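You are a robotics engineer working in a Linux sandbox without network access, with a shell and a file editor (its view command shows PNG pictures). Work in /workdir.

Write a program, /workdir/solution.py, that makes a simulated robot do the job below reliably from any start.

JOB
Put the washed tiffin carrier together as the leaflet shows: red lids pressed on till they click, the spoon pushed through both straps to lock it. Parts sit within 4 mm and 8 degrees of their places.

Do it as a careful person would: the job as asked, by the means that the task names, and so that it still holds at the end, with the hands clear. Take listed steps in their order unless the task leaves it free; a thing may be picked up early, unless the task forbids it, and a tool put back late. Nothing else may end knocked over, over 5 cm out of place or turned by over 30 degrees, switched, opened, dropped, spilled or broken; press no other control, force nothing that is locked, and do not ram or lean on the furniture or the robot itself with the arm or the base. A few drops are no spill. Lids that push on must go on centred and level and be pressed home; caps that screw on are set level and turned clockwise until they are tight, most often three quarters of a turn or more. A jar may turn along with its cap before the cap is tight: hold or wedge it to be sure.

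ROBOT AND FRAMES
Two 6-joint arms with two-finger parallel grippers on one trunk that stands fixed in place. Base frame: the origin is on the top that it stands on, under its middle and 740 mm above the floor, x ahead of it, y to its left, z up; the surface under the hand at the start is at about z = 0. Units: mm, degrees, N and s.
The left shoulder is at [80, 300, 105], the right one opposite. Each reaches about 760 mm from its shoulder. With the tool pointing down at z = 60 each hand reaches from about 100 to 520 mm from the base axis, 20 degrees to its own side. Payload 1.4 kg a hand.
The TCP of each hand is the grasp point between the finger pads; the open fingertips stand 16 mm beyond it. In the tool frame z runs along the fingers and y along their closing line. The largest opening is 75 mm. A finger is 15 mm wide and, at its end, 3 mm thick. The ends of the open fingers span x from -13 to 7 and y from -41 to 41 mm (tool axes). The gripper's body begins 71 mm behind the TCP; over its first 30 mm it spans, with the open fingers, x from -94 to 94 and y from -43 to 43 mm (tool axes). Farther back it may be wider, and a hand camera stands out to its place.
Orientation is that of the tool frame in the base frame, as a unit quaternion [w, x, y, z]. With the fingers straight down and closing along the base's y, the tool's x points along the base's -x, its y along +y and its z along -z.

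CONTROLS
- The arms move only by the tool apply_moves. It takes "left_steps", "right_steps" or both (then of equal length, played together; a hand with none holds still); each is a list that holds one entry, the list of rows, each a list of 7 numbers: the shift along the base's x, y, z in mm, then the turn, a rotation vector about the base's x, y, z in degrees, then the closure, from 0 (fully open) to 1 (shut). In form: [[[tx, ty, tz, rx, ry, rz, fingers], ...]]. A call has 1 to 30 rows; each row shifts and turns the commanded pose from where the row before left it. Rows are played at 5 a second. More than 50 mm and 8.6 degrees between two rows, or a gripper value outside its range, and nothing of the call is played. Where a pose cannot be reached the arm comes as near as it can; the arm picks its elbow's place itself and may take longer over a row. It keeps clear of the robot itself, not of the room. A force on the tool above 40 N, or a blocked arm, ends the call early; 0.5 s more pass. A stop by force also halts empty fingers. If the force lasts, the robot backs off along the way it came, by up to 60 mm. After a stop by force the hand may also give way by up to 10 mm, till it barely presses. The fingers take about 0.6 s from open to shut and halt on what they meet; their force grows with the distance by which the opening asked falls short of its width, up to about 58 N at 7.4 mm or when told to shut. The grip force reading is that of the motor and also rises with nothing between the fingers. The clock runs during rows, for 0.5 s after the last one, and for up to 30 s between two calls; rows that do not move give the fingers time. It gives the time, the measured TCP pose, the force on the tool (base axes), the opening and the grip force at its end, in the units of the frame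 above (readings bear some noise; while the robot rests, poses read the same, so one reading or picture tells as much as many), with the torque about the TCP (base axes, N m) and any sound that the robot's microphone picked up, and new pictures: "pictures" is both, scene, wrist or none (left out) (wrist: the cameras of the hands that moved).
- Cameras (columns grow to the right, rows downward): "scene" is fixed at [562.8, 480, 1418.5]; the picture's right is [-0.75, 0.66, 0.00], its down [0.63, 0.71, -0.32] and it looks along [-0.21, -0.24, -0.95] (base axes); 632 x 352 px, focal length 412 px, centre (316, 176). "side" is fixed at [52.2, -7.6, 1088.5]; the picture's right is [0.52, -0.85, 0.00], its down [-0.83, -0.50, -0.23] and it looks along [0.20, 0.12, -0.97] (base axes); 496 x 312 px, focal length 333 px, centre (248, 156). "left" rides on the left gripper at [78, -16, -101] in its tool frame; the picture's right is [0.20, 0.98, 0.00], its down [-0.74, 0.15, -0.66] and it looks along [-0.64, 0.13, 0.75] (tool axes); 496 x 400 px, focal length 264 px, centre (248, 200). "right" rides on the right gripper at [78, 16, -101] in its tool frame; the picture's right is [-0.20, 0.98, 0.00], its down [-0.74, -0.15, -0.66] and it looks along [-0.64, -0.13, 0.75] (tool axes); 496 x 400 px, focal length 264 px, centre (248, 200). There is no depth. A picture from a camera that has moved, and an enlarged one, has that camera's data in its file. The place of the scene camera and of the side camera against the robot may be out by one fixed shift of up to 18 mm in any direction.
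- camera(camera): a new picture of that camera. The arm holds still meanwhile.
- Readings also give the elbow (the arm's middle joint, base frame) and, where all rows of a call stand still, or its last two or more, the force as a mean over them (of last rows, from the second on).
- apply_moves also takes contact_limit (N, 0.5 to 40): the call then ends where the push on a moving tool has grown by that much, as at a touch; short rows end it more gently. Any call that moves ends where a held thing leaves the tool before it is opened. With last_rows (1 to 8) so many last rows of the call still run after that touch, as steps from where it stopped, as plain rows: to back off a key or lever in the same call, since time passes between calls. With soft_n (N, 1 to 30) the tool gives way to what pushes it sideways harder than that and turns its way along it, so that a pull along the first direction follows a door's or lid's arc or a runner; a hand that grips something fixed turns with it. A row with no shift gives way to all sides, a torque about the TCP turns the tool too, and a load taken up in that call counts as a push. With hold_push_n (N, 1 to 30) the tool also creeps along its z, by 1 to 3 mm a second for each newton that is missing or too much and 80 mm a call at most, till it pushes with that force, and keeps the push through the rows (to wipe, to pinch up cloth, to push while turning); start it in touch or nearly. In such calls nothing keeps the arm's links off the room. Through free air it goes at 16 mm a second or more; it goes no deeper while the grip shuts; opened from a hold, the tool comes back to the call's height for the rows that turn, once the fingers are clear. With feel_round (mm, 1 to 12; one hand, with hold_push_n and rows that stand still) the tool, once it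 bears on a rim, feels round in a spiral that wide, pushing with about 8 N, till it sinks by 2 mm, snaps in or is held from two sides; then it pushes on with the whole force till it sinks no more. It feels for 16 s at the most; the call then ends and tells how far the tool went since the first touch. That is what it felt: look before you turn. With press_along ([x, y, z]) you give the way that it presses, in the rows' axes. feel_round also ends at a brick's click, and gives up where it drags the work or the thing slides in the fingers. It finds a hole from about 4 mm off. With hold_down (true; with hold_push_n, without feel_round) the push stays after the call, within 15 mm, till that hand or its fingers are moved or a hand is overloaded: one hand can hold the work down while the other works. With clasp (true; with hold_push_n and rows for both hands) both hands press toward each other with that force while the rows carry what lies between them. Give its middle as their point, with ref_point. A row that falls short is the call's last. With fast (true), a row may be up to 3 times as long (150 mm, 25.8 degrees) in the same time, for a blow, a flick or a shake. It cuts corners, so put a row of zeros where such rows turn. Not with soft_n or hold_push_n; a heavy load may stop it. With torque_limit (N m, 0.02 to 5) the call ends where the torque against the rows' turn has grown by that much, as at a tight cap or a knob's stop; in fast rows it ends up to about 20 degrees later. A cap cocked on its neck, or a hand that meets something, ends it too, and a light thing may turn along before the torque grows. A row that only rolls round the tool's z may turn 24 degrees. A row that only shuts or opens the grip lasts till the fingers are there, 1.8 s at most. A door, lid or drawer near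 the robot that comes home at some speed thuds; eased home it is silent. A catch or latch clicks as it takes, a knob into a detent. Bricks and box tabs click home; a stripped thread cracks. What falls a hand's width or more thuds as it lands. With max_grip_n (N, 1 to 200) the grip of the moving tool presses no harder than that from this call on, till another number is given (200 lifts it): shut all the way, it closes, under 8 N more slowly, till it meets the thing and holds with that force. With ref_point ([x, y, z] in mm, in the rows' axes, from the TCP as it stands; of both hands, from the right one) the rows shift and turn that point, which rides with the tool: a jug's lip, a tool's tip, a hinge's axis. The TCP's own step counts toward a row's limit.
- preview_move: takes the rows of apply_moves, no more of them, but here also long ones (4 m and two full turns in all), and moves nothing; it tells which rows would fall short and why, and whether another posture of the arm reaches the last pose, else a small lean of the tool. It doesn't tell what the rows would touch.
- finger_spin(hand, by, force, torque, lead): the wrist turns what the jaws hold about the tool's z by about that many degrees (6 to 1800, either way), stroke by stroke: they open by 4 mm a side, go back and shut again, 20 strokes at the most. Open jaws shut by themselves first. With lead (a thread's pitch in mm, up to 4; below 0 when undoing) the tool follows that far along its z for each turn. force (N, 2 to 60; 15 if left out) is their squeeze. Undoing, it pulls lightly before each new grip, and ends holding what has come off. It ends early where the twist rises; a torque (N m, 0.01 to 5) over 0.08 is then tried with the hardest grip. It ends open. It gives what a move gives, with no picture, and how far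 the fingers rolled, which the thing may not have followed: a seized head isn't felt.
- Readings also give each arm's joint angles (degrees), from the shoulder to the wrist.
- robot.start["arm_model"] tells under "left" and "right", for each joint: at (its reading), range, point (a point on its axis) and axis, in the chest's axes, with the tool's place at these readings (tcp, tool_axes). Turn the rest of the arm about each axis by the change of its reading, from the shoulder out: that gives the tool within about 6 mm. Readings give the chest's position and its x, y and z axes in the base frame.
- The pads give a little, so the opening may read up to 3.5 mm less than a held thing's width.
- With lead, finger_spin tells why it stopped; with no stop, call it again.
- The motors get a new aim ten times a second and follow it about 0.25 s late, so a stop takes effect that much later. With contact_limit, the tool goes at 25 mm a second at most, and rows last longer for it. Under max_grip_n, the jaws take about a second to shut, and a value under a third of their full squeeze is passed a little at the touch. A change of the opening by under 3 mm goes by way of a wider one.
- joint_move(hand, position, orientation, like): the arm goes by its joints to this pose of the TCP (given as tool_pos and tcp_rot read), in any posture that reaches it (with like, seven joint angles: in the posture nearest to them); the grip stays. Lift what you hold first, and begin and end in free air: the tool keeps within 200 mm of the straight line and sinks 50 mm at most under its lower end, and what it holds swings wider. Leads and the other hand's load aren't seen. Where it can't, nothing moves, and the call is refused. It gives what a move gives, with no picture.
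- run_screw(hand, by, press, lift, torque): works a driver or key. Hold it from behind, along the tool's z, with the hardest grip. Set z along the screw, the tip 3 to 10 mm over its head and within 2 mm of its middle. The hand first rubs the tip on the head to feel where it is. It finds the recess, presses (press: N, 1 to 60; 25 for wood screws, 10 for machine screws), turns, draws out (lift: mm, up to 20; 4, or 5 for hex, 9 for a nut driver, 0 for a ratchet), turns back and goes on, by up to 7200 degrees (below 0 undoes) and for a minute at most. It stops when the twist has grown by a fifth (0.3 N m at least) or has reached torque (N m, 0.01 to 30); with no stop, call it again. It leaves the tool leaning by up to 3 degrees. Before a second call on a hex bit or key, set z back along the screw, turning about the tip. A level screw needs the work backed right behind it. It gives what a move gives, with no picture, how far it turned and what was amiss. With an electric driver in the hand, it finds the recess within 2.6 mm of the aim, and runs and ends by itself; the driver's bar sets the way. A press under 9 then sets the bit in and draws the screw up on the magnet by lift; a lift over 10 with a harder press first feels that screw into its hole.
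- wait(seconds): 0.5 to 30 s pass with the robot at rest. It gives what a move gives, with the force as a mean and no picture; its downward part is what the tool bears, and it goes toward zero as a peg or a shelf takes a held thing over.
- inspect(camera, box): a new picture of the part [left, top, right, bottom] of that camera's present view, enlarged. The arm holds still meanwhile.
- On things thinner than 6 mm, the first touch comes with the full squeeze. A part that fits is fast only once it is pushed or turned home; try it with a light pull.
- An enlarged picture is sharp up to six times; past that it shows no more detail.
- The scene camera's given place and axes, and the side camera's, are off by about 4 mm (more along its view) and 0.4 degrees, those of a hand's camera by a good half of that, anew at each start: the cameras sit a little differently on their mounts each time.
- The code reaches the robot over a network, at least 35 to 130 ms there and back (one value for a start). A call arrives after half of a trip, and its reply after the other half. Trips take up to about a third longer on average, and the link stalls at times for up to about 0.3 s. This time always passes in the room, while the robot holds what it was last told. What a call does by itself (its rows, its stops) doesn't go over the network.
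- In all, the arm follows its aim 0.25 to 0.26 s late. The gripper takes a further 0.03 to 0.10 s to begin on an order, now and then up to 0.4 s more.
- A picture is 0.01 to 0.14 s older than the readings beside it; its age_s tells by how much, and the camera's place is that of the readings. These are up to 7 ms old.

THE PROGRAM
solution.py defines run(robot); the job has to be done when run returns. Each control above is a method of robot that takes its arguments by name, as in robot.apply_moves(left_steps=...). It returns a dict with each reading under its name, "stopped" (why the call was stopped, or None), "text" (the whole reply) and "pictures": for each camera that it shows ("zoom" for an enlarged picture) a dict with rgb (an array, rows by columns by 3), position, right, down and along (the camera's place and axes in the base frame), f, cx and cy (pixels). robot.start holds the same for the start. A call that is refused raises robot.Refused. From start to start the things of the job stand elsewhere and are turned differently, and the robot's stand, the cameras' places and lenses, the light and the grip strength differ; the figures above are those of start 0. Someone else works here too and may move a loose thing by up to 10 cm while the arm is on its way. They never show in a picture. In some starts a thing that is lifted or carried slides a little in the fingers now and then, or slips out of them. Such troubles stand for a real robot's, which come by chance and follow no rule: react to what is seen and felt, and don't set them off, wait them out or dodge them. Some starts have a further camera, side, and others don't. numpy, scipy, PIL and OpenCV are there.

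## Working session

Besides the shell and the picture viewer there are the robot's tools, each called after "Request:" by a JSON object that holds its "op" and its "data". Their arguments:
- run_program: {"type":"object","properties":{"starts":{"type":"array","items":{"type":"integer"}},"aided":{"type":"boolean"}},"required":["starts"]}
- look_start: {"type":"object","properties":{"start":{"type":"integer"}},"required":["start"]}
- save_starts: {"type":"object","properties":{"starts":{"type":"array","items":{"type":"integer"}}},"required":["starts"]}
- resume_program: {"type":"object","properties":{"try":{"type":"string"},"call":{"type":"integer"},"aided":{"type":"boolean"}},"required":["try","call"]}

Start 0 reads:
time_s: 0.0
left_tool_pos: [397.0, 296.7, 131.2]
left_tcp_rot: [-0.002, -0.004, 1.0, -0.004]
left_contact_force: [-0.1, -0.2, -0.2]
left_wrist_torque: [-0.03, -0.01, 0.03]
left_grip_width: 74.9
left_gripper_force: 0.0
left_joint angles: [0.3, 24.9, 0.0, 72.7, 82.6, 89.6, 0.7]
left_elbow: [191.0, 298.8, 345.1]
right_tool_pos: [399.6, -296.9, 130.8]
right_tcp_rot: [0.004, 0.005, 1.0, 0.004]
right_contact_force: [-0.6, 0.1, -0.2]
right_wrist_torque: [-0.01, 0.0, 0.0]
right_grip_width: 74.9
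right_gripper_force: 0.0
right_joint angles: [0.2, 24.9, 0.0, 72.8, 82.0, 89.5, 0.8]
right_elbow: [191.0, -300.0, 345.0]
chest position: [0.1, 0.1, 105.0]
chest axes: [[1.0, 0.0, 0.0], [0.0, 1.0, 0.0], [0.0, 0.0, 1.0]]
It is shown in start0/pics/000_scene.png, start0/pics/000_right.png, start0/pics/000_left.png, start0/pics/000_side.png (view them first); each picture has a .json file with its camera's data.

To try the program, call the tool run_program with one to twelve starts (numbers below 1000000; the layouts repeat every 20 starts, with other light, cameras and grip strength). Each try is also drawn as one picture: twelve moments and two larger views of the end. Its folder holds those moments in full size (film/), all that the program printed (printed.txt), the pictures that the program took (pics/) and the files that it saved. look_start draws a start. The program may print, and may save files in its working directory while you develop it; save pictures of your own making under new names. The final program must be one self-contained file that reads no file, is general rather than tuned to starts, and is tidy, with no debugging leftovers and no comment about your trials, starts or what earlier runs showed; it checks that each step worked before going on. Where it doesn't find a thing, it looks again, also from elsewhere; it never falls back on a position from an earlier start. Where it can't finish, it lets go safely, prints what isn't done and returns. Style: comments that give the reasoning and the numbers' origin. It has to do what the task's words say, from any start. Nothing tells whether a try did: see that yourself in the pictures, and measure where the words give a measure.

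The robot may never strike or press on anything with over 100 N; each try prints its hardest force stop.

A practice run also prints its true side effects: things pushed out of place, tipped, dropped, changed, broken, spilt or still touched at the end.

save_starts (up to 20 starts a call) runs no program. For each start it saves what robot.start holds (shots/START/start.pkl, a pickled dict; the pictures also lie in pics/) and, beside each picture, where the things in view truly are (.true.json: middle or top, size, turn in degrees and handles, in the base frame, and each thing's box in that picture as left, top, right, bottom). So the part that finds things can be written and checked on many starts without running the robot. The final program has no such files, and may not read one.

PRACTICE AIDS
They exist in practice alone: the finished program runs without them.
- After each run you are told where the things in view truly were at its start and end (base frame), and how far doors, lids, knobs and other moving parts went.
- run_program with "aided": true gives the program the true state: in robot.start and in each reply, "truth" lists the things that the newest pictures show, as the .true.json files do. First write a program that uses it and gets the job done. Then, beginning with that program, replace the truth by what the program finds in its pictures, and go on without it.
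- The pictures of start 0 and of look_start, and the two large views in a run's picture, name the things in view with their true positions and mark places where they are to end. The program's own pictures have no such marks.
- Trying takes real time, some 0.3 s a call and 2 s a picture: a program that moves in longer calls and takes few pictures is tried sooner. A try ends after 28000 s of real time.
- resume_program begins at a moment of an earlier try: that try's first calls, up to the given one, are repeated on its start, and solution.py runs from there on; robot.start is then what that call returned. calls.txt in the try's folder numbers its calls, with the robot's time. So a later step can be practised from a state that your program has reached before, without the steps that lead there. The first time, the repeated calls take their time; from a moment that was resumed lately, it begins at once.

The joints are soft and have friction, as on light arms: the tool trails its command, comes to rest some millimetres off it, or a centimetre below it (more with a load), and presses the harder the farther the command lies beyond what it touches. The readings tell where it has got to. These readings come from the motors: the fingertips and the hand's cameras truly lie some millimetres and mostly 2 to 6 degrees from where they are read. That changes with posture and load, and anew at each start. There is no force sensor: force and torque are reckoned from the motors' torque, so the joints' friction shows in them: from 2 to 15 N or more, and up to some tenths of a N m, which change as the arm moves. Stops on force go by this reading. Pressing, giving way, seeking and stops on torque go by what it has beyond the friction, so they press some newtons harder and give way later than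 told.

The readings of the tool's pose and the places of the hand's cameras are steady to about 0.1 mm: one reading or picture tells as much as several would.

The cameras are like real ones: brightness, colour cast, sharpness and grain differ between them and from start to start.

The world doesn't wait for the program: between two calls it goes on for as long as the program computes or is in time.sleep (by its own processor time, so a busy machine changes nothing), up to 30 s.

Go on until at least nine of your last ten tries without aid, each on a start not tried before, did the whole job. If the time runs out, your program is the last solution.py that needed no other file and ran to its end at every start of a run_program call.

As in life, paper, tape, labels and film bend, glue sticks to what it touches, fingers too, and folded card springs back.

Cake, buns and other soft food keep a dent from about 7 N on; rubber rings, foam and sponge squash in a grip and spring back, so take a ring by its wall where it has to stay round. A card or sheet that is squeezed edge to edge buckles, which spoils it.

```bash
cd /workdir; ls -laR . | head -60; for f in start0/pics/*.json; do echo $f; cat $f; echo; done; nproc; free -g; python3 -V; pip list 2>/dev/null
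```

```text
.:
total 16
drwxr-xr-x  4 agent agent 4096 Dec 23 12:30 .
drwxr-xr-x 22 root  root  4096 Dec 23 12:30 ..
drwxr-xr-x  2 agent agent 4096 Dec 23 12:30 pics
drwxr-xr-x  3 agent agent 4096 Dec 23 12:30 start0

./pics:
total 8
drwxr-xr-x 2 agent agent 4096 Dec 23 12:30 .
drwxr-xr-x 4 agent agent 4096 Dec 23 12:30 ..

./start0:
total 12
drwxr-xr-x 3 agent agent 4096 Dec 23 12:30 .
drwxr-xr-x 4 agent agent 4096 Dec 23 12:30 ..
drwxr-xr-x 2 agent agent 4096 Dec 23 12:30 pics

./start0/pics:
total 1216
drwxr-xr-x 2 agent agent   4096 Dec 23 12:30 .
drwxr-xr-x 3 agent agent   4096 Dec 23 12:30 ..
-rw-r--r-- 1 agent agent    195 Jan  1  1970 000_left.json
-rw-r--r-- 1 agent agent 282037 Jan  1  1970 000_left.png
-rw-r--r-- 1 agent agent    197 Jan  1  1970 000_right.json
-rw-r--r-- 1 agent agent 282739 Jan  1  1970 000_right.png
-rw-r--r-- 1 agent agent    195 Jan  1  1970 000_scene.json
-rw-r--r-- 1 agent agent 384011 Jan  1  1970 000_scene.png
-rw-r--r-- 1 agent agent    192 Jan  1  1970 000_side.json
-rw-r--r-- 1 agent agent 262304 Jan  1  1970 000_side.png
start0/pics/000_left.json
{"position": [320.3, 279.6, 232.1], "right": [-0.2111, 0.9775, -0.0049], "down": [0.7398, 0.163, 0.6528], "along": [0.6389, 0.1342, -0.7576], "f": 264.3, "cx": 248.0, "cy": 200.0, "age_s": 0.096}
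start0/pics/000_right.json
{"position": [321.1, -280.0, 232.1], "right": [0.2122, 0.9772, 0.0104], "down": [0.7331, -0.1663, 0.6595], "along": [0.6462, -0.1323, -0.7516], "f": 264.3, "cx": 248.0, "cy": 200.0, "age_s": 0.114}
start0/pics/000_scene.json
{"position": [562.8, 480.0, 1418.5], "right": [-0.7484, 0.6633, 0.0], "down": [0.6295, 0.7103, -0.3151], "along": [-0.209, -0.2358, -0.9491], "f": 412.3, "cx": 316.0, "cy": 176.0, "age_s": 0.112}
start0/pics/000_side.json
{"position": [52.2, -7.6, 1088.5], "right": [0.5186, -0.855, 0.0], "down": [-0.8323, -0.5048, -0.2293], "along": [0.196, 0.1189, -0.9734], "f": 333.2, "cx": 248.0, "cy": 156.0, "age_s": 0.102}
2
               total        used        free      shared  buff/cache   available
Mem:               3           0           3           0           0           3
Swap:              0           0           0
Python 3.13.15
```

View /workdir/start0/pics/000_scene.png

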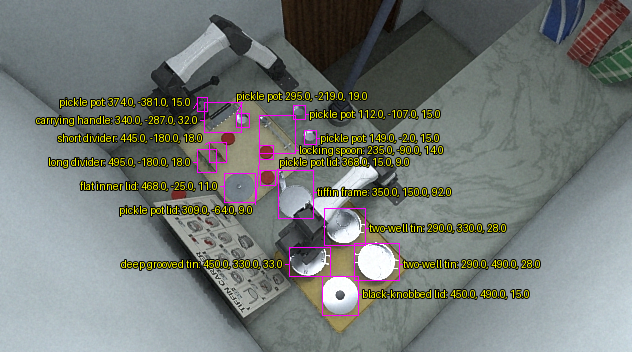

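View /workdir/start0/pics/000_right.png

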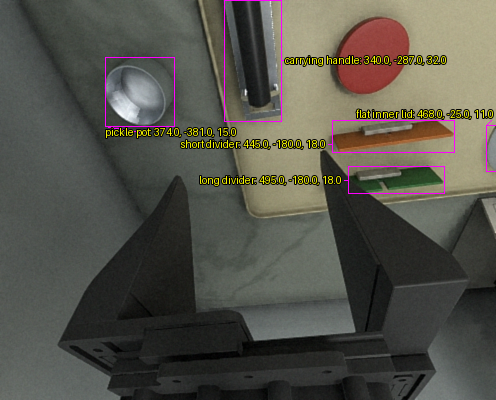

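View /workdir/start0/pics/000_left.png

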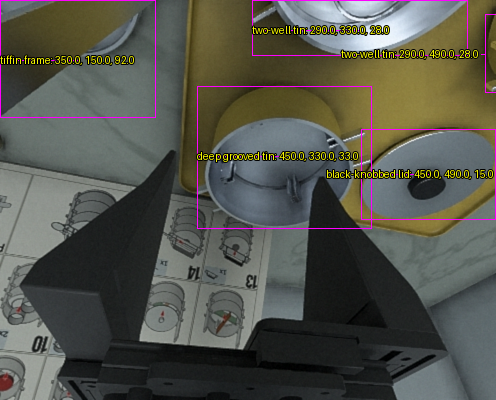

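View /workdir/start0/pics/000_side.png

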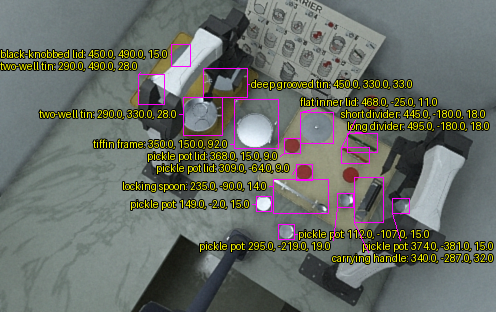

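Request:
{"op": "save_starts", "data": {"starts": [0,1,2,3,4,5,6,7,8,9,10,11,12,13,14,15,16,17,18,19]}}

```text
shots/0: start.pkl, pics/000_scene.true.json, pics/000_right.true.json, pics/000_left.true.json, pics/000_side.true.json
shots/1: start.pkl, pics/000_scene.true.json, pics/000_right.true.json, pics/000_left.true.json, pics/000_side.true.json
shots/2: start.pkl, pics/000_scene.true.json, pics/000_right.true.json, pics/000_left.true.json, pics/000_side.true.json
shots/3: start.pkl, pics/000_scene.true.json, pics/000_right.true.json, pics/000_left.true.json, pics/000_side.true.json
shots/4: start.pkl, pics/000_scene.true.json, pics/000_right.true.json, pics/000_left.true.json, pics/000_side.true.json
shots/5: start.pkl, pics/000_scene.true.json, pics/000_right.true.json, pics/000_left.true.json, pics/000_side.true.json
shots/6: start.pkl, pics/000_scene.true.json, pics/000_right.true.json, pics/000_left.true.json, pics/000_side.true.json
shots/7: start.pkl, pics/000_scene.true.json, pics/000_right.true.json, pics/000_left.true.json, pics/000_side.true.json
shots/8: start.pkl, pics/000_scene.true.json, pics/000_right.true.json, pics/000_left.true.json, pics/000_side.true.json
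shots/9: start.pkl, pics/000_scene.true.json, pics/000_right.true.json, pics/000_left.true.json, pics/000_side.true.json
shots/10: start.pkl, pics/000_scene.true.json, pics/000_right.true.json, pics/000_left.true.json, pics/000_side.true.json
shots/11: start.pkl, pics/000_scene.true.json, pics/000_right.true.json, pics/000_left.true.json, pics/000_side.true.json
shots/12: start.pkl, pics/000_scene.true.json, pics/000_right.true.json, pics/000_left.true.json, pics/000_side.true.json
shots/13: start.pkl, pics/000_scene.true.json, pics/000_right.true.json, pics/000_left.true.json, pics/000_side.true.json
shots/14: start.pkl, pics/000_scene.true.json, pics/000_right.true.json, pics/000_left.true.json, pics/000_side.true.json
shots/15: start.pkl, pics/000_scene.true.json, pics/000_right.true.json, pics/000_left.true.json, pics/000_side.true.json
shots/16: start.pkl, pics/000_scene.true.json, pics/000_right.true.json, pics/000_left.true.json, pics/000_side.true.json
shots/17: start.pkl, pics/000_scene.true.json, pics/000_right.true.json, pics/000_left.true.json, pics/000_side.true.json
shots/18: start.pkl, pics/000_scene.true.json, pics/000_right.true.json, pics/000_left.true.json, pics/000_side.true.json
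shots/19: start.pkl, pics/000_scene.true.json, pics/000_right.true.json, pics/000_left.true.json, pics/000_side.true.json
```

```bash
cd /workdir; ls -R shots/0 shots/1; cat shots/0/pics/000_scene.true.json; echo; python3 -c "
import pickle
d=pickle.load(open('shots/0/start.pkl','rb'))
for k,v in d.items():
    if k=='pictures':
        for c,p in v.items(): print(c,{a:(b.shape if a=='rgb' else b) for a,b in p.items()})
    else: print(k,':',v)
"; python3 -c "
import numpy,scipy,cv2,PIL;print(numpy.__version__,scipy.__version__,cv2.__version__,PIL.__version__)
"; python3 -c "import matplotlib"; which gcc g++ cc
```

```text
shots/0:
pics
start.pkl

shots/0/pics:
000_left.json
000_left.png
000_left.true.json
000_right.json
000_right.png
000_right.true.json
000_scene.json
000_scene.png
000_scene.true.json
000_side.json
000_side.png
000_side.true.json

shots/1:
pics
start.pkl

shots/1/pics:
000_left.json
000_left.png
000_left.true.json
000_right.json
000_right.png
000_right.true.json
000_scene.json
000_scene.png
000_scene.true.json
000_side.json
000_side.png
000_side.true.json
{"time_s": 0.0, "things": [{"name": "tiffin frame", "centre": [350.0, 150.0, 92.0], "size": [136.0, 121.0, 184.0], "yaw": -90.0, "tilt": 0, "foot_top_z": [0.0, 184.0], "box": [278, 170, 313, 218]}, {"name": "two-well tin", "centre": [290.0, 330.0, 28.0], "size": [146.0, 120.0, 48.0], "yaw": -50.0, "tilt": 0, "foot_top_z": [4.0, 52.0], "box": [324, 208, 365, 245]}, {"name": "pickle pot", "centre": [149.0, -2.0, 15.0], "size": [45.0, 45.0, 30.0], "yaw": -73.0, "tilt": 0, "foot_top_z": [0.0, 30.0], "box": [304, 130, 316, 144]}, {"name": "pickle pot", "centre": [112.0, -107.0, 15.0], "size": [45.0, 45.0, 30.0], "yaw": 62.0, "tilt": 0, "foot_top_z": [0.0, 30.0], "box": [293, 105, 305, 119]}, {"name": "two-well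 tin", "centre": [290.0, 490.0, 28.0], "size": [146.0, 120.0, 48.0], "yaw": -50.0, "tilt": 0, "foot_top_z": [4.0, 52.0], "box": [354, 243, 399, 280]}, {"name": "pickle pot", "centre": [374.0, -381.0, 15.0], "size": [45.0, 45.0, 30.0], "yaw": -99.0, "tilt": 0, "foot_top_z": [0.0, 30.0], "box": [197, 97, 207, 111]}, {"name": "pickle pot", "centre": [295.0, -219.0, 19.0], "size": [45.0, 45.0, 30.0], "yaw": -90.0, "tilt": 0, "foot_top_z": [4.0, 34.0], "box": [236, 113, 249, 127]}, {"name": "deep grooved tin", "centre": [450.0, 330.0, 33.0], "size": [146.0, 120.0, 57.0], "yaw": -50.0, "tilt": 0, "foot_top_z": [4.0, 61.0], "box": [289, 247, 330, 276]}, {"name": "long divider", "centre": [495.0, -180.0, 18.0], "size": [104.0, 3.0, 28.0], "yaw": -90.0, "tilt": 0, "foot_top_z": [4.0, 32.0], "box": [197, 149, 216, 172]}, {"name": "short divider", "centre": [445.0, -180.0, 18.0], "size": [92.0, 3.0, 28.0], "yaw": -90.0, "tilt": 0, "foot_top_z": [4.0, 32.0], "box": [209, 142, 226, 162]}, {"name": "flat inner lid", "centre": [468.0, -25.0, 11.0], "size": [111.0, 111.0, 14.0], "yaw": -90.0, "tilt": 0, "foot_top_z": [4.0, 18.0], "box": [224, 173, 255, 202]}, {"name": "black-knobbed lid", "centre": [450.0, 490.0, 15.0], "size": [121.0, 121.0, 21.0], "yaw": -90.0, "tilt": 0, "foot_top_z": [4.0, 25.0], "box": [322, 276, 358, 315]}, {"name": "carrying handle", "centre": [340.0, -287.0, 32.0], "size": [151.0, 32.0, 56.0], "yaw": 0.0, "tilt": 0, "foot_top_z": [4.0, 60.0], "box": [204, 102, 241, 132]}, {"name": "locking spoon", "centre": [235.0, -90.0, 14.0], "size": [201.0, 27.0, 6.0], "yaw": -90.0, "tilt": 0, "foot_top_z": [11.0, 17.0], "box": [259, 115, 295, 153]}, {"name": "pickle pot lid", "centre": [368.0, 15.0, 9.0], "size": [52.0, 52.0, 10.0], "yaw": -90.0, "tilt": 0, "foot_top_z": [4.0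, 15.0], "box": [260, 170, 275, 185]}, {"name": "pickle pot lid", "centre": [309.0, -64.0, 9.0], "size": [52.0, 52.0, 10.0], "yaw": 92.0, "tilt": 0, "foot_top_z": [4.0, 15.0], "box": [259, 145, 273, 159]}]}
stopped : None
text : time_s: 0.0
left_tool_pos: [397.0, 296.7, 131.2]
left_tcp_rot: [-0.002, -0.004, 1.0, -0.004]
left_contact_force: [-0.1, -0.2, -0.2]
left_wrist_torque: [-0.03, -0.01, 0.03]
left_grip_width: 74.9
left_gripper_force: 0.0
left_joint angles: [0.3, 24.9, 0.0, 72.7, 82.6, 89.6, 0.7]
left_elbow: [191.0, 298.8, 345.1]
right_tool_pos: [399.6, -296.9, 130.8]
right_tcp_rot: [0.004, 0.005, 1.0, 0.004]
right_contact_force: [-0.6, 0.1, -0.2]
right_wrist_torque: [-0.01, 0.0, 0.0]
right_grip_width: 74.9
right_gripper_force: 0.0
right_joint angles: [0.2, 24.9, 0.0, 72.8, 82.0, 89.5, 0.8]
right_elbow: [191.0, -300.0, 345.0]
chest position: [0.1, 0.1, 105.0]
chest axes: [[1.0, 0.0, 0.0], [0.0, 1.0, 0.0], [0.0, 0.0, 1.0]]
time_s : 0.0
left_tool_pos : [397.0, 296.7, 131.2]
left_tcp_rot : [-0.002, -0.004, 1.0, -0.004]
left_contact_force : [-0.1, -0.2, -0.2]
left_wrist_torque : [-0.03, -0.01, 0.03]
left_grip_width : 74.9
left_gripper_force : 0.0
left_joint angles : [0.3, 24.9, 0.0, 72.7, 82.6, 89.6, 0.7]
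left_elbow : [191.0, 298.8, 345.1]
right_tool_pos : [399.6, -296.9, 130.8]
right_tcp_rot : [0.004, 0.005, 1.0, 0.004]
right_contact_force : [-0.6, 0.1, -0.2]
right_wrist_torque : [-0.01, 0.0, 0.0]
right_grip_width : 74.9
right_gripper_force : 0.0
right_joint angles : [0.2, 24.9, 0.0, 72.8, 82.0, 89.5, 0.8]
right_elbow : [191.0, -300.0, 345.0]
chest position : [0.1, 0.1, 105.0]
chest axes : [[1.0, 0.0, 0.0], [0.0, 1.0, 0.0], [0.0, 0.0, 1.0]]
scene {'position': array([ 562.8,  480. , 1418.5]), 'right': array([-0.7484,  0.6633,  0.    ]), 'down': array([ 0.6295,  0.7103, -0.3151]), 'along': array([-0.209 , -0.2358, -0.9491]), 'f': 412.3, 'cx': 316.0, 'cy': 176.0, 'age_s': 0.112, 'rgb': (352, 632, 3)}
right {'position': array([ 321.1, -280. ,  232.1]), 'right': array([0.2122, 0.9772, 0.0104]), 'down': array([ 0.7331, -0.1663,  0.6595]), 'along': array([ 0.6462, -0.1323, -0.7516]), 'f': 264.3, 'cx': 248.0, 'cy': 200.0, 'age_s': 0.114, 'rgb': (400, 496, 3)}
left {'position': array([320.3, 279.6, 232.1]), 'right': array([-0.2111,  0.9775, -0.0049]), 'down': array([0.7398, 0.163 , 0.6528]), 'along': array([ 0.6389,  0.1342, -0.7576]), 'f': 264.3, 'cx': 248.0, 'cy': 200.0, 'age_s': 0.096, 'rgb': (400, 496, 3)}
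side {'position': array([  52.2,   -7.6, 1088.5]), 'right': array([ 0.5186, -0.855 ,  0.    ]), 'down': array([-0.8323, -0.5048, -0.2293]), 'along': array([ 0.196 ,  0.1189, -0.9734]), 'f': 333.2, 'cx': 248.0, 'cy': 156.0, 'age_s': 0.102, 'rgb': (312, 496, 3)}
arm_model : {'left': {'at': [0.28, 24.89, 0.0, 72.72, 82.56, 89.62, 0.73], 'range': [[-148.0, 173.0], [-88.0, 118.0], [0.0, 0.0], [2.0, 175.0], [-88.0, 88.0], [2.0, 178.0], [-118.0, 118.0]], 'point': [[60.0, 300.0, -40.9], [80.0, 299.9, 0.0], [80.0, 299.9, 0.0], [191.1, 299.3, 239.5], [441.9, 298.1, 266.5], [481.2, 298.0, 192.4], [441.6, 297.9, 157.2]], 'axis': [[0.0, 0.0, -1.0], [0.0048, 1.0, 0.0], [0.0, 0.0, 0.0], [0.0048, 1.0, 0.0], [0.0048, 1.0, 0.0], [1.0, -0.0048, -0.0032], [0.0032, 0.0067, 1.0]], 'slides': [False, False, False, False, False, False, False], 'tcp': [397.1, 296.7, 26.3], 'tool_axes': [[-1.0, -0.0079, 0.0033], [-0.0079, 0.9999, -0.0066], [-0.0032, -0.0067, -1.0]]}, 'right': {'at': [0.2, 24.88, 0.0, 72.76, 81.96, 89.51, 0.78], 'range': [[-148.0, 173.0], [-88.0, 118.0], [0.0, 0.0], [2.0, 175.0], [-88.0, 88.0], [2.0, 178.0], [-118.0, 118.0]], 'point': [[60.0, -300.0, -40.9], [80.0, -299.9, 0.0], [80.0, -299.9, 0.0], [191.1, -299.5, 239.5], [441.9, -298.6, 266.4], [481.9, -298.5, 192.7], [442.6, -298.3, 157.1]], 'axis': [[0.0, 0.0, 1.0], [-0.0035, 1.0, 0.0], [0.0, 0.0, 0.0], [-0.0035, 1.0, 0.0], [-0.0035, 1.0, 0.0], [-1.0, -0.0035, -0.007], [0.0069, 0.0087, -0.9999]], 'slides': [False, False, False, False, False, False, False], 'tcp': [399.5, -296.8, 25.9], 'tool_axes': [[-0.9999, 0.0101, -0.0068], [0.01, 0.9999, 0.0087], [0.0069, 0.0087, -0.9999]]}}
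2.3.5 1.16.1 4.12.0 12.3.0Traceback (most recent call last):
  File "<string>", line 1, in <module>
    import matplotlib
ModuleNotFoundError: No module named 'matplotlib'
which: no gcc in (/usr/local/sbin:/usr/local/bin:/usr/sbin:/usr/bin:/sbin:/bin)
which: no g++ in (/usr/local/sbin:/usr/local/bin:/usr/sbin:/usr/bin:/sbin:/bin)
which: no cc in (/usr/local/sbin:/usr/local/bin:/usr/sbin:/usr/bin:/sbin:/bin)
```

```bash
cd /workdir; mkdir -p tmp; python3 -c "
import pickle,cv2,numpy as np
ims=[]
for s in range(20):
    d=pickle.load(open(f'shots/{s}/start.pkl','rb'))
    p=d['pictures']
    print(s,{c:(p[c]['rgb'].shape[:2],p[c]['position'].tolist(),p[c]['f']) for c in p if c in('scene','side')}, d['left_tool_pos'],d['right_tool_pos'])
    im=p['scene']['rgb'][:,:,::-1].copy()
    im=cv2.resize(im,(632,352))
    cv2.putText(im,str(s),(5,20),0,0.7,(0,255,255),2)
    ims.append(im)
for k in range(0,20,6):
    x=ims[k:k+6]
    while len(x)<6:x.append(x[0]*0)
    cv2.imwrite(f'tmp/sc{k}.png',np.vstack([np.hstack(x[i:i+2]) for i in (0,2,4)]))
"
python3 -c "
import json,glob
for s in range(20):
    T={}
    for f in glob.glob(f'/workdir/shots/{s}/pics/*.true.json'):
        for t in json.load(open(f))['things']:
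            T[(t['name'],tuple(t['centre']))]=t
    print('--',s)
    for k in sorted(T): print('  ',k[0],[int(x) for x in k[1]],T[k]['yaw'],end=';')
    print()
"
```

```text
0 {'scene': ((352, 632), [562.8, 480.0, 1418.5], 412.3), 'side': ((312, 496), [52.2, -7.6, 1088.5], 333.2)} [397.0, 296.7, 131.2] [399.6, -296.9, 130.8]
1 {'scene': ((352, 632), [-82.3, 19.7, 615.6], 212.2), 'side': ((312, 496), [183.1, 417.4, 1097.2], 272.0)} [399.4, 296.4, 130.5] [399.9, -296.8, 130.8]
2 {'scene': ((352, 632), [-82.4, 22.3, 616.3], 217.5), 'side': ((312, 496), [-69.0, 590.0, 884.8], 304.5)} [399.4, 296.6, 118.1] [399.8, -296.8, 130.5]
3 {'scene': ((352, 632), [376.6, 401.3, 1100.1], 280.0), 'side': ((312, 496), [84.4, -179.4, 1088.4], 269.2)} [399.5, 296.5, 130.4] [400.0, -297.4, 130.7]
4 {'scene': ((352, 632), [-20.5, 98.7, 1072.5], 322.7), 'side': ((312, 496), [458.3, -404.7, 1402.4], 367.2)} [399.3, 297.0, 125.1] [399.3, -296.2, 129.3]
5 {'scene': ((352, 632), [365.8, 438.0, 1460.7], 411.8), 'side': ((312, 496), [-69.2, -296.8, 975.9], 317.5)} [399.0, 296.5, 122.7] [399.7, -296.7, 130.8]
6 {'scene': ((352, 632), [-165.8, 8.0, 1426.6], 483.6), 'side': ((312, 496), [612.6, 399.0, 1106.5], 286.7)} [399.8, 296.0, 130.1] [399.3, -296.8, 130.7]
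7 {'scene': ((352, 632), [-126.8, 26.3, 1419.7], 483.6), 'side': ((312, 496), [567.3, 413.5, 964.8], 284.4)} [397.4, 296.5, 131.8] [399.7, -296.8, 130.6]
8 {'scene': ((352, 632), [47.2, -152.9, 1111.1], 291.4), 'side': ((312, 496), [-120.0, 619.6, 918.9], 328.6)} [399.4, 296.5, 130.3] [399.8, -297.1, 130.5]
9 {'scene': ((352, 632), [365.3, -143.7, 1517.4], 443.2), 'side': ((312, 496), [-155.3, 368.7, 945.9], 362.1)} [399.9, 296.7, 130.1] [399.6, -296.9, 130.6]
10 {'scene': ((352, 632), [-88.1, 19.7, 610.3], 256.8), 'side': ((312, 496), [612.2, 54.0, 1112.0], 344.7)} [399.5, 296.5, 120.1] [399.6, -297.2, 130.4]
11 {'scene': ((352, 632), [-76.4, 5.6, 619.6], 273.0), 'side': ((312, 496), [-79.9, 531.6, 967.2], 305.2)} [399.4, 296.3, 117.8] [399.2, -296.9, 130.6]
12 {'scene': ((352, 632), [-41.4, 9.3, 1434.6], 483.6), 'side': ((312, 496), [-134.5, 596.6, 850.9], 324.3)} [399.9, 296.4, 118.5] [399.7, -297.0, 130.7]
13 {'scene': ((352, 632), [554.5, 398.6, 1064.8], 321.2), 'side': ((312, 496), [11.2, -96.4, 1064.4], 307.1)} [399.2, 296.6, 121.5] [399.7, -297.1, 130.6]
14 {'scene': ((352, 632), [-205.3, -82.2, 1446.2], 483.6), 'side': ((312, 496), [-58.2, 602.1, 980.0], 326.1)} [399.2, 296.5, 135.2] [399.3, -296.8, 130.7]
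15 {'scene': ((352, 632), [-73.0, 6.1, 623.6], 250.6), 'side': ((312, 496), [491.0, 246.2, 1135.2], 317.5)} [400.2, 296.2, 114.1] [400.0, -297.0, 130.8]
16 {'scene': ((352, 632), [269.8, -364.5, 1487.8], 413.9), 'side': ((312, 496), [-168.2, 467.8, 872.3], 352.3)} [399.6, 296.7, 133.3] [399.6, -296.5, 130.8]
17 {'scene': ((352, 632), [13.0, -325.0, 1099.1], 347.1), 'side': ((312, 496), [78.1, 389.2, 1424.4], 360.8)} [399.8, 296.3, 112.3] [399.1, -296.6, 130.8]
18 {'scene': ((352, 632), [-90.3, 26.7, 610.4], 210.7), 'side': ((312, 496), [381.4, 339.4, 1134.8], 268.1)} [399.2, 296.0, 124.8] [399.7, -296.7, 130.7]
19 {'scene': ((352, 632), [357.9, -385.7, 1485.5], 422.7), 'side': ((312, 496), [31.9, -19.0, 1146.4], 312.0)} [399.2, 296.6, 130.2] [399.4, -297.5, 130.6]
-- 0
   black-knobbed lid [450, 490, 15] -90.0;   carrying handle [340, -287, 32] 0.0;   deep grooved tin [450, 330, 33] -50.0;   flat inner lid [468, -25, 11] -90.0;   locking spoon [235, -90, 14] -90.0;   long divider [495, -180, 18] -90.0;   pickle pot [112, -107, 15] 62.0;   pickle pot [149, -2, 15] -73.0;   pickle pot [295, -219, 19] -90.0;   pickle pot [374, -381, 15] -99.0;   pickle pot lid [309, -64, 9] 92.0;   pickle pot lid [368, 15, 9] -90.0;   short divider [445, -180, 18] -90.0;   tiffin frame [350, 150, 92] -90.0;   two-well tin [290, 330, 28] -50.0;   two-well tin [290, 490, 28] -50.0;
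-- 1
   black-knobbed lid [450, 490, 15] -90.0;   carrying handle [340, -287, 32] 0.0;   deep grooved tin [450, 330, 33] -50.0;   flat inner lid [629, -222, 7] 123.0;   locking spoon [235, -90, 14] -90.0;   long divider [495, -180, 18] -90.0;   pickle pot [72, 89, 15] -161.0;   pickle pot [212, -373, 15] 88.0;   pickle pot [246, 113, 15] 122.0;   pickle pot [295, -141, 19] -90.0;   pickle pot lid [161, 118, 5] -108.0;   pickle pot lid [368, 15, 9] -90.0;   short divider [445, -180, 18] -90.0;   tiffin frame [350, 150, 92] -90.0;   two-well tin [290, 330, 28] -50.0;   two-well tin [290, 490, 28] -50.0;
-- 2
   black-knobbed lid [450, 490, 15] -90.0;   carrying handle [309, -263, 32] 21.0;   deep grooved tin [450, 330, 33] -50.0;   flat inner lid [468, -25, 11] -90.0;   locking spoon [235, -90, 14] -90.0;   long divider [495, -180, 18] -90.0;   pickle pot [127, -93, 15] 102.0;   pickle pot [237, 120, 15] -42.0;   pickle pot [377, -380, 15] -59.0;   pickle pot [483, 186, 15] -3.0;   pickle pot lid [108, 79, 5] 47.0;   pickle pot lid [340, 2, 9] 48.0;   short divider [445, -180, 18] -90.0;   tiffin frame [350, 150, 92] -90.0;   two-well tin [290, 330, 28] -50.0;   two-well tin [290, 490, 28] -50.0;
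-- 3
   black-knobbed lid [450, 490, 15] -90.0;   carrying handle [336, -362, 28] 169.0;   deep grooved tin [450, 330, 33] -50.0;   flat inner lid [468, -25, 11] -90.0;   locking spoon [235, -90, 14] -90.0;   long divider [495, -180, 18] -90.0;   pickle pot [57, -89, 15] 162.0;   pickle pot [494, -279, 19] 7.0;   pickle pot [579, -146, 15] -58.0;   pickle pot [586, -272, 15] 15.0;   pickle pot lid [319, 24, 9] 104.0;   pickle pot lid [475, 125, 5] 172.0;   short divider [445, -180, 18] -90.0;   tiffin frame [229, 152, 92] 3.0;   two-well tin [290, 330, 28] -50.0;   two-well tin [290, 490, 28] -50.0;
-- 4
   black-knobbed lid [404, 338, 15] -91.0;   carrying handle [290, -437, 32] 0.0;   deep grooved tin [400, 178, 33] -51.0;   flat inner lid [418, -175, 11] -90.0;   locking spoon [185, -240, 14] -90.0;   long divider [445, -330, 18] -90.0;   pickle pot [24, -173, 15] -139.0;   pickle pot [124, -17, 15] 125.0;   pickle pot [258, -282, 19] -154.0;   pickle pot [544, -345, 15] 94.0;   pickle pot lid [265, -121, 9] -69.0;   pickle pot lid [318, -213, 9] -90.0;   short divider [395, -330, 18] -90.0;   tiffin frame [300, 0, 92] -90.0;   two-well tin [240, 181, 28] -51.0;   two-well tin [244, 341, 28] -51.0;
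-- 5
   black-knobbed lid [450, 490, 15] -90.0;   carrying handle [364, -271, 32] -176.0;   deep grooved tin [467, 315, 33] 94.0;   flat inner lid [591, -148, 7] -85.0;   locking spoon [235, -90, 14] -90.0;   long divider [495, -180, 18] -90.0;   pickle pot [236, -242, 19] -33.0;   pickle pot [258, -382, 15] 10.0;   pickle pot [379, -168, 19] 105.0;   pickle pot [452, -45, 19] -56.0;   pickle pot lid [161, 53, 5] -97.0;   pickle pot lid [442, 97, 5] 167.0;   short divider [445, -180, 18] -90.0;   tiffin frame [304, 150, 92] -5.0;   two-well tin [290, 330, 28] -50.0;   two-well tin [290, 490, 28] -50.0;
-- 6
   black-knobbed lid [450, 490, 15] -90.0;   carrying handle [297, -384, 28] 20.0;   deep grooved tin [450, 330, 33] -50.0;   flat inner lid [468, -25, 11] -90.0;   locking spoon [235, -90, 14] -90.0;   long divider [495, -180, 18] -90.0;   pickle pot [106, 63, 15] 37.0;   pickle pot [136, -34, 15] -17.0;   pickle pot [212, 179, 15] 25.0;   pickle pot [382, -149, 19] 89.0;   pickle pot lid [339, -68, 9] 13.0;   pickle pot lid [368, 15, 9] -90.0;   short divider [445, -180, 18] -90.0;   tiffin frame [350, 150, 92] -90.0;   two-well tin [290, 330, 28] -50.0;   two-well tin [290, 490, 28] -50.0;
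-- 7
   black-knobbed lid [400, 340, 15] -90.0;   carrying handle [352, -522, 28] -177.0;   deep grooved tin [400, 180, 33] -50.0;   flat inner lid [418, -175, 11] -90.0;   locking spoon [185, -240, 14] -90.0;   long divider [445, -330, 18] -90.0;   pickle pot [89, -147, 15] 17.0;   pickle pot [130, -42, 15] 19.0;   pickle pot [245, -213, 19] -90.0;   pickle pot [569, -273, 15] -119.0;   pickle pot lid [1, -139, 5] -10.0;   pickle pot lid [261, -135, 9] -22.0;   short divider [395, -330, 18] -90.0;   tiffin frame [282, 1, 92] -89.0;   two-well tin [240, 180, 28] -50.0;   two-well tin [240, 340, 28] -50.0;
-- 8
   black-knobbed lid [450, 490, 15] -90.0;   carrying handle [239, -371, 28] -174.0;   deep grooved tin [450, 330, 33] -50.0;   flat inner lid [468, -45, 11] -90.0;   locking spoon [235, -110, 14] -90.0;   long divider [495, -200, 18] -90.0;   pickle pot [109, 49, 15] 4.0;   pickle pot [147, 191, 15] -38.0;   pickle pot [330, -313, 19] 71.0;   pickle pot [433, -293, 19] -48.0;   pickle pot lid [193, 98, 5] 133.0;   pickle pot lid [476, 113, 5] -109.0;   short divider [445, -200, 18] -90.0;   tiffin frame [315, 132, 92] -91.0;   two-well tin [290, 330, 28] -50.0;   two-well tin [290, 490, 28] -50.0;
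-- 9
   black-knobbed lid [400, 340, 15] -90.0;   carrying handle [369, -424, 32] 179.0;   deep grooved tin [400, 180, 33] -50.0;   flat inner lid [418, -175, 11] -90.0;   locking spoon [185, -240, 14] -90.0;   long divider [445, -330, 18] -90.0;   pickle pot [-15, -117, 15] -119.0;   pickle pot [240, -442, 19] 11.0;   pickle pot [252, -233, 19] -10.0;   pickle pot [325, -362, 19] -53.0;   pickle pot lid [423, 37, 5] -111.0;   pickle pot lid [607, -322, 5] 73.0;   short divider [395, -330, 18] -90.0;   tiffin frame [300, 0, 92] -90.0;   two-well tin [240, 180, 28] -50.0;   two-well tin [240, 340, 28] -50.0;
-- 10
   black-knobbed lid [450, 490, 15] -90.0;   carrying handle [340, -287, 32] 0.0;   deep grooved tin [450, 330, 33] -50.0;   flat inner lid [468, -25, 11] -90.0;   locking spoon [235, -90, 14] -90.0;   long divider [495, -180, 18] -90.0;   pickle pot [62, -159, 15] 35.0;   pickle pot [204, 133, 15] -44.0;   pickle pot [295, -219, 19] -90.0;   pickle pot [366, -134, 19] -12.0;   pickle pot lid [314, -6, 9] -163.0;   pickle pot lid [648, -118, 5] -14.0;   short divider [445, -180, 18] -90.0;   tiffin frame [350, 150, 92] -90.0;   two-well tin [290, 330, 28] -50.0;   two-well tin [290, 490, 28] -50.0;
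-- 11
   black-knobbed lid [450, 490, 15] -90.0;   carrying handle [307, -385, 28] 168.0;   deep grooved tin [450, 330, 33] -50.0;   flat inner lid [468, -25, 11] -90.0;   locking spoon [235, -90, 14] -90.0;   long divider [495, -180, 18] -90.0;   pickle pot [249, 142, 15] 167.0;   pickle pot [304, -267, 19] -162.0;   pickle pot [377, -125, 19] 94.0;   pickle pot [472, 118, 15] 68.0;   pickle pot lid [134, 33, 5] 82.0;   pickle pot lid [297, -51, 9] 176.0;   short divider [445, -180, 18] -90.0;   tiffin frame [350, 150, 92] -90.0;   two-well tin [290, 330, 28] -50.0;   two-well tin [290, 490, 28] -50.0;
-- 12
   black-knobbed lid [450, 490, 15] -90.0;   carrying handle [369, -364, 28] -11.0;   deep grooved tin [450, 330, 33] -50.0;   flat inner lid [468, -25, 11] -90.0;   locking spoon [235, -90, 14] -90.0;   long divider [495, -180, 18] -90.0;   pickle pot [83, -89, 15] 23.0;   pickle pot [158, -221, 15] 171.0;   pickle pot [243, -288, 19] 18.0;   pickle pot [376, -190, 19] -107.0;   pickle pot lid [120, 123, 5] 32.0;   pickle pot lid [308, -61, 9] 67.0;   short divider [445, -180, 18] -90.0;   tiffin frame [392, 146, 92] -180.0;   two-well tin [290, 330, 28] -50.0;   two-well tin [290, 490, 28] -50.0;
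-- 13
   black-knobbed lid [450, 490, 15] -90.0;   carrying handle [340, -287, 32] 0.0;   deep grooved tin [450, 330, 33] -50.0;   flat inner lid [468, -25, 11] -90.0;   locking spoon [235, -90, 14] -90.0;   long divider [495, -180, 18] -90.0;   pickle pot [102, -139, 15] -89.0;   pickle pot [294, -368, 15] -177.0;   pickle pot [318, -228, 19] 66.0;   pickle pot [456, -279, 19] -14.0;   pickle pot lid [337, -80, 9] 46.0;   pickle pot lid [599, -136, 5] 174.0;   short divider [445, -180, 18] -90.0;   tiffin frame [350, 150, 92] -90.0;   two-well tin [290, 330, 28] -50.0;   two-well tin [290, 490, 28] -50.0;
-- 14
   black-knobbed lid [450, 490, 15] -90.0;   carrying handle [144, -80, 28] 61.0;   deep grooved tin [450, 330, 33] -50.0;   flat inner lid [468, -25, 11] -90.0;   locking spoon [235, -90, 14] -90.0;   long divider [495, -180, 18] -90.0;   pickle pot [258, -271, 19] -55.0;   pickle pot [337, -274, 19] -160.0;   pickle pot [475, 155, 15] -89.0;   pickle pot [575, -196, 15] -145.0;   pickle pot lid [102, 125, 5] 166.0;   pickle pot lid [360, -144, 9] 118.0;   short divider [445, -180, 18] -90.0;   tiffin frame [337, 147, 92] -93.0;   two-well tin [290, 330, 28] -50.0;   two-well tin [290, 490, 28] -50.0;
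-- 15
   black-knobbed lid [450, 490, 15] -90.0;   carrying handle [286, -265, 32] -160.0;   deep grooved tin [450, 330, 33] -50.0;   flat inner lid [468, -25, 11] -90.0;   locking spoon [235, -90, 14] -90.0;   long divider [495, -180, 18] -90.0;   pickle pot [138, 85, 15] 51.0;   pickle pot [253, 88, 15] 92.0;   pickle pot [306, -159, 19] 179.0;   pickle pot [466, 138, 15] 67.0;   pickle pot lid [134, 204, 5] 47.0;   pickle pot lid [613, -150, 5] -39.0;   short divider [445, -180, 18] -90.0;   tiffin frame [350, 150, 92] -90.0;   two-well tin [290, 330, 28] -50.0;   two-well tin [290, 490, 28] -50.0;
-- 16
   black-knobbed lid [400, 340, 15] -90.0;   carrying handle [290, -437, 32] 0.0;   deep grooved tin [400, 180, 33] -50.0;   flat inner lid [418, -175, 11] -90.0;   locking spoon [185, -240, 14] -90.0;   long divider [445, -330, 18] -90.0;   pickle pot [12, -161, 15] -106.0;   pickle pot [246, -329, 19] 64.0;   pickle pot [347, -302, 19] 173.0;   pickle pot [615, -311, 15] -67.0;   pickle pot lid [429, -51, 5] 165.0;   pickle pot lid [441, 41, 5] -2.0;   short divider [395, -330, 18] -90.0;   tiffin frame [300, 0, 92] -90.0;   two-well tin [215, 368, 29] 84.0;   two-well tin [240, 180, 28] -50.0;
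-- 17
   black-knobbed lid [400, 340, 15] -90.0;   carrying handle [392, -432, 32] 172.0;   deep grooved tin [400, 180, 33] -50.0;   flat inner lid [418, -175, 11] -90.0;   locking spoon [185, -240, 14] -90.0;   long divider [445, -330, 18] -90.0;   pickle pot [-37, -191, 15] 170.0;   pickle pot [100, -29, 15] 98.0;   pickle pot [197, -380, 19] -2.0;   pickle pot [307, -127, 19] -90.0;   pickle pot lid [-20, -107, 5] 31.0;   pickle pot lid [272, -210, 9] -44.0;   short divider [395, -330, 18] -90.0;   tiffin frame [300, 0, 92] -90.0;   two-well tin [236, 358, 28] 176.0;   two-well tin [240, 180, 28] -50.0;
-- 18
   black-knobbed lid [450, 490, 15] -90.0;   carrying handle [340, -287, 32] 0.0;   deep grooved tin [450, 330, 33] -50.0;   flat inner lid [468, -25, 11] -90.0;   locking spoon [235, -90, 14] -90.0;   long divider [495, -180, 18] -90.0;   pickle pot [45, -101, 15] 11.0;   pickle pot [92, 95, 15] -108.0;   pickle pot [117, -33, 15] -163.0;   pickle pot [367, -394, 15] -77.0;   pickle pot lid [300, -176, 9] -171.0;   pickle pot lid [306, -49, 9] -153.0;   short divider [445, -180, 18] -90.0;   tiffin frame [350, 150, 92] -90.0;   two-well tin [290, 330, 28] -50.0;   two-well tin [290, 490, 28] -50.0;
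-- 19
   black-knobbed lid [400, 340, 15] -90.0;   carrying handle [234, -522, 28] 9.0;   deep grooved tin [400, 180, 33] -50.0;   flat inner lid [378, -186, 11] -167.0;   locking spoon [185, -240, 14] -90.0;   long divider [445, -330, 18] -90.0;   pickle pot [130, -162, 15] 180.0;   pickle pot [251, -428, 19] 177.0;   pickle pot [267, -139, 19] 32.0;   pickle pot [344, -381, 19] 77.0;   pickle pot lid [449, -441, 9] -153.0;   pickle pot lid [549, -306, 5] 96.0;   short divider [395, -330, 18] -90.0;   tiffin frame [300, 0, 92] -90.0;   two-well tin [240, 180, 28] -50.0;   two-well tin [240, 340, 28] -50.0;
```

View /workdir/tmp/sc0.png

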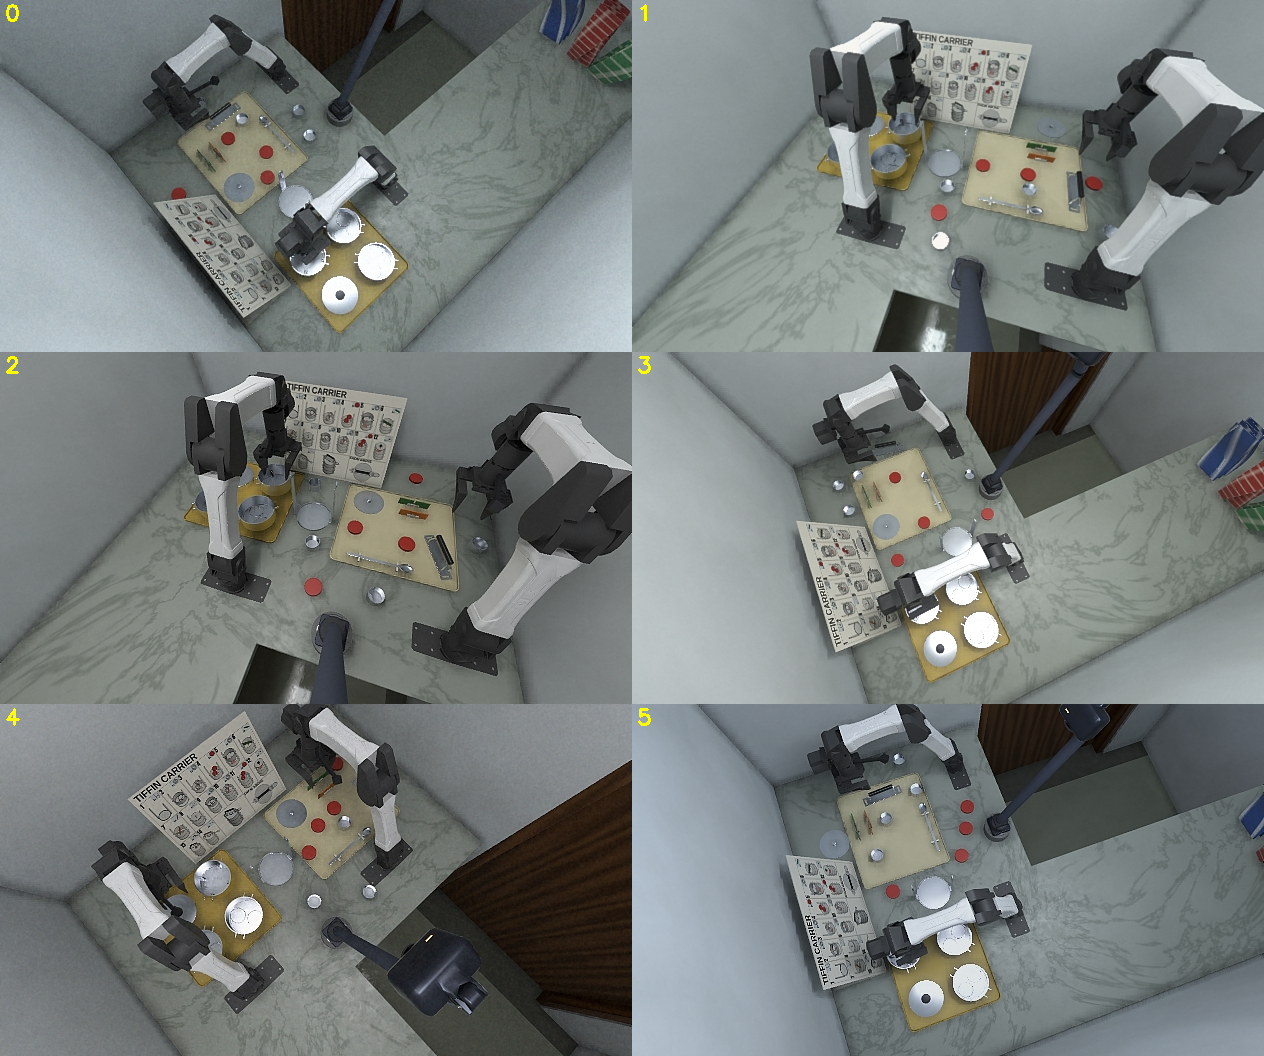

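View /workdir/tmp/sc6.png

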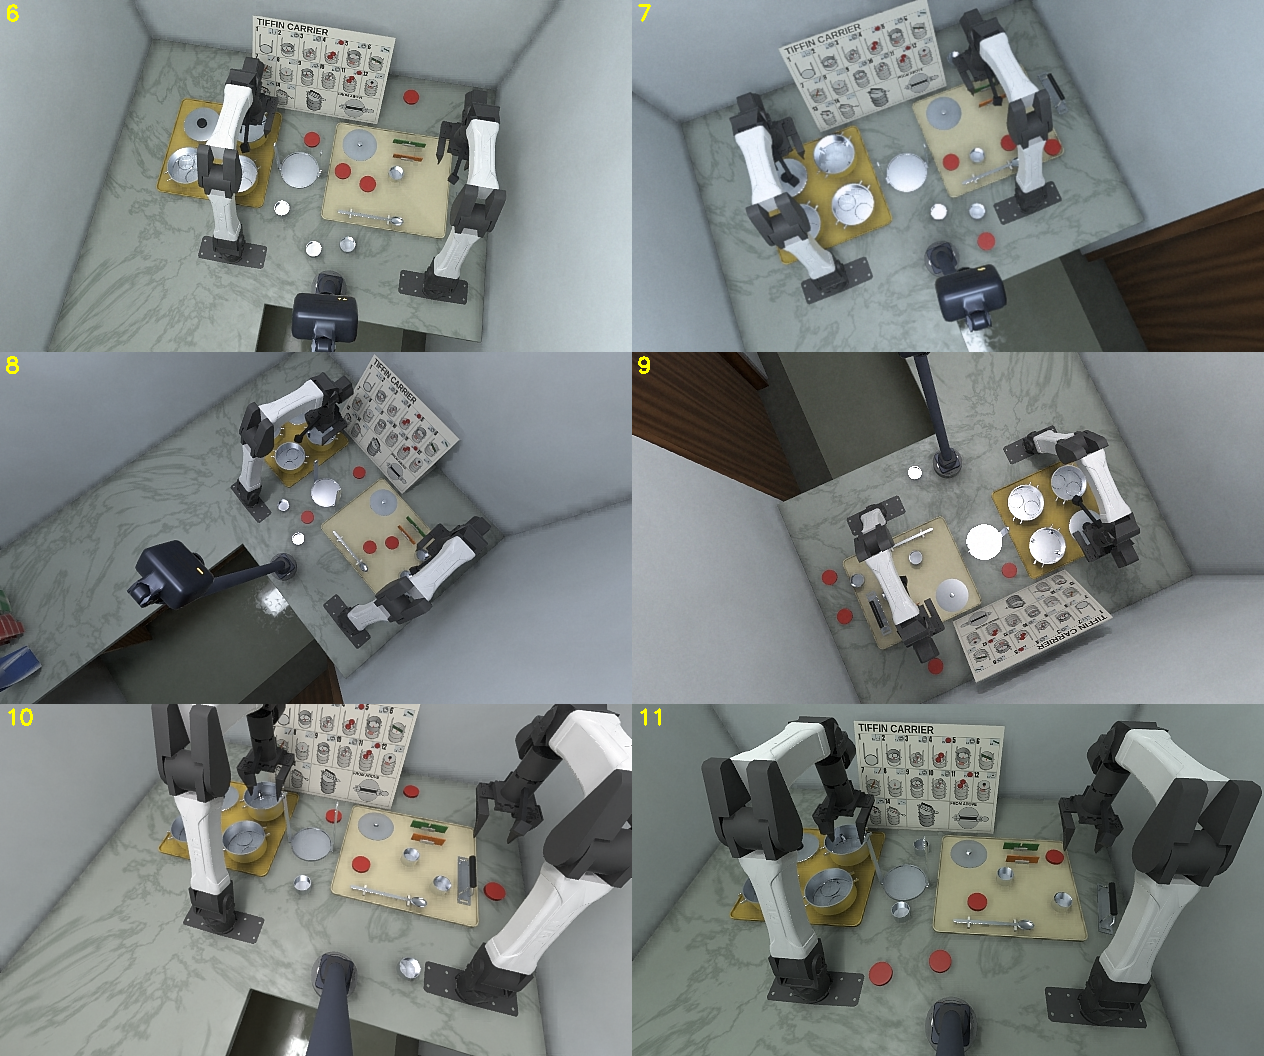

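```bash
cd /workdir; cat > solution.py <<'EOF'
import numpy as np, cv2, pickle
def save(name, r):
    for c,p in r['pictures'].items():
        cv2.imwrite(f'{name}_{c}.png', p['rgb'][:,:,::-1])
def run(robot):
    print(robot.start.get('truth'))
    print([a for a in dir(robot) if not a.startswith('_')])
    r = robot.apply_moves(left_steps=[[[0,30,20,0,0,0,0]]*6], right_steps=[[[0,0,20,0,0,0,0]]*6], pictures='both')
    print(r['text']); print(r.keys())
    for i,box in enumerate([[215,15,380,135],[220,25,300,75],[295,25,375,75],[220,60,300,110],[295,60,375,110],[215,90,295,135],[290,90,375,135],[235,100,305,205],[300,130,460,240],[100,100,250,220]]):
        r = robot.inspect(camera='scene', box=box)
        print(r['text'], {k:(v.shape if k=='rgb' else v) for k,v in r['pictures']['zoom'].items()})
EOF
```

```text
(no output)
```

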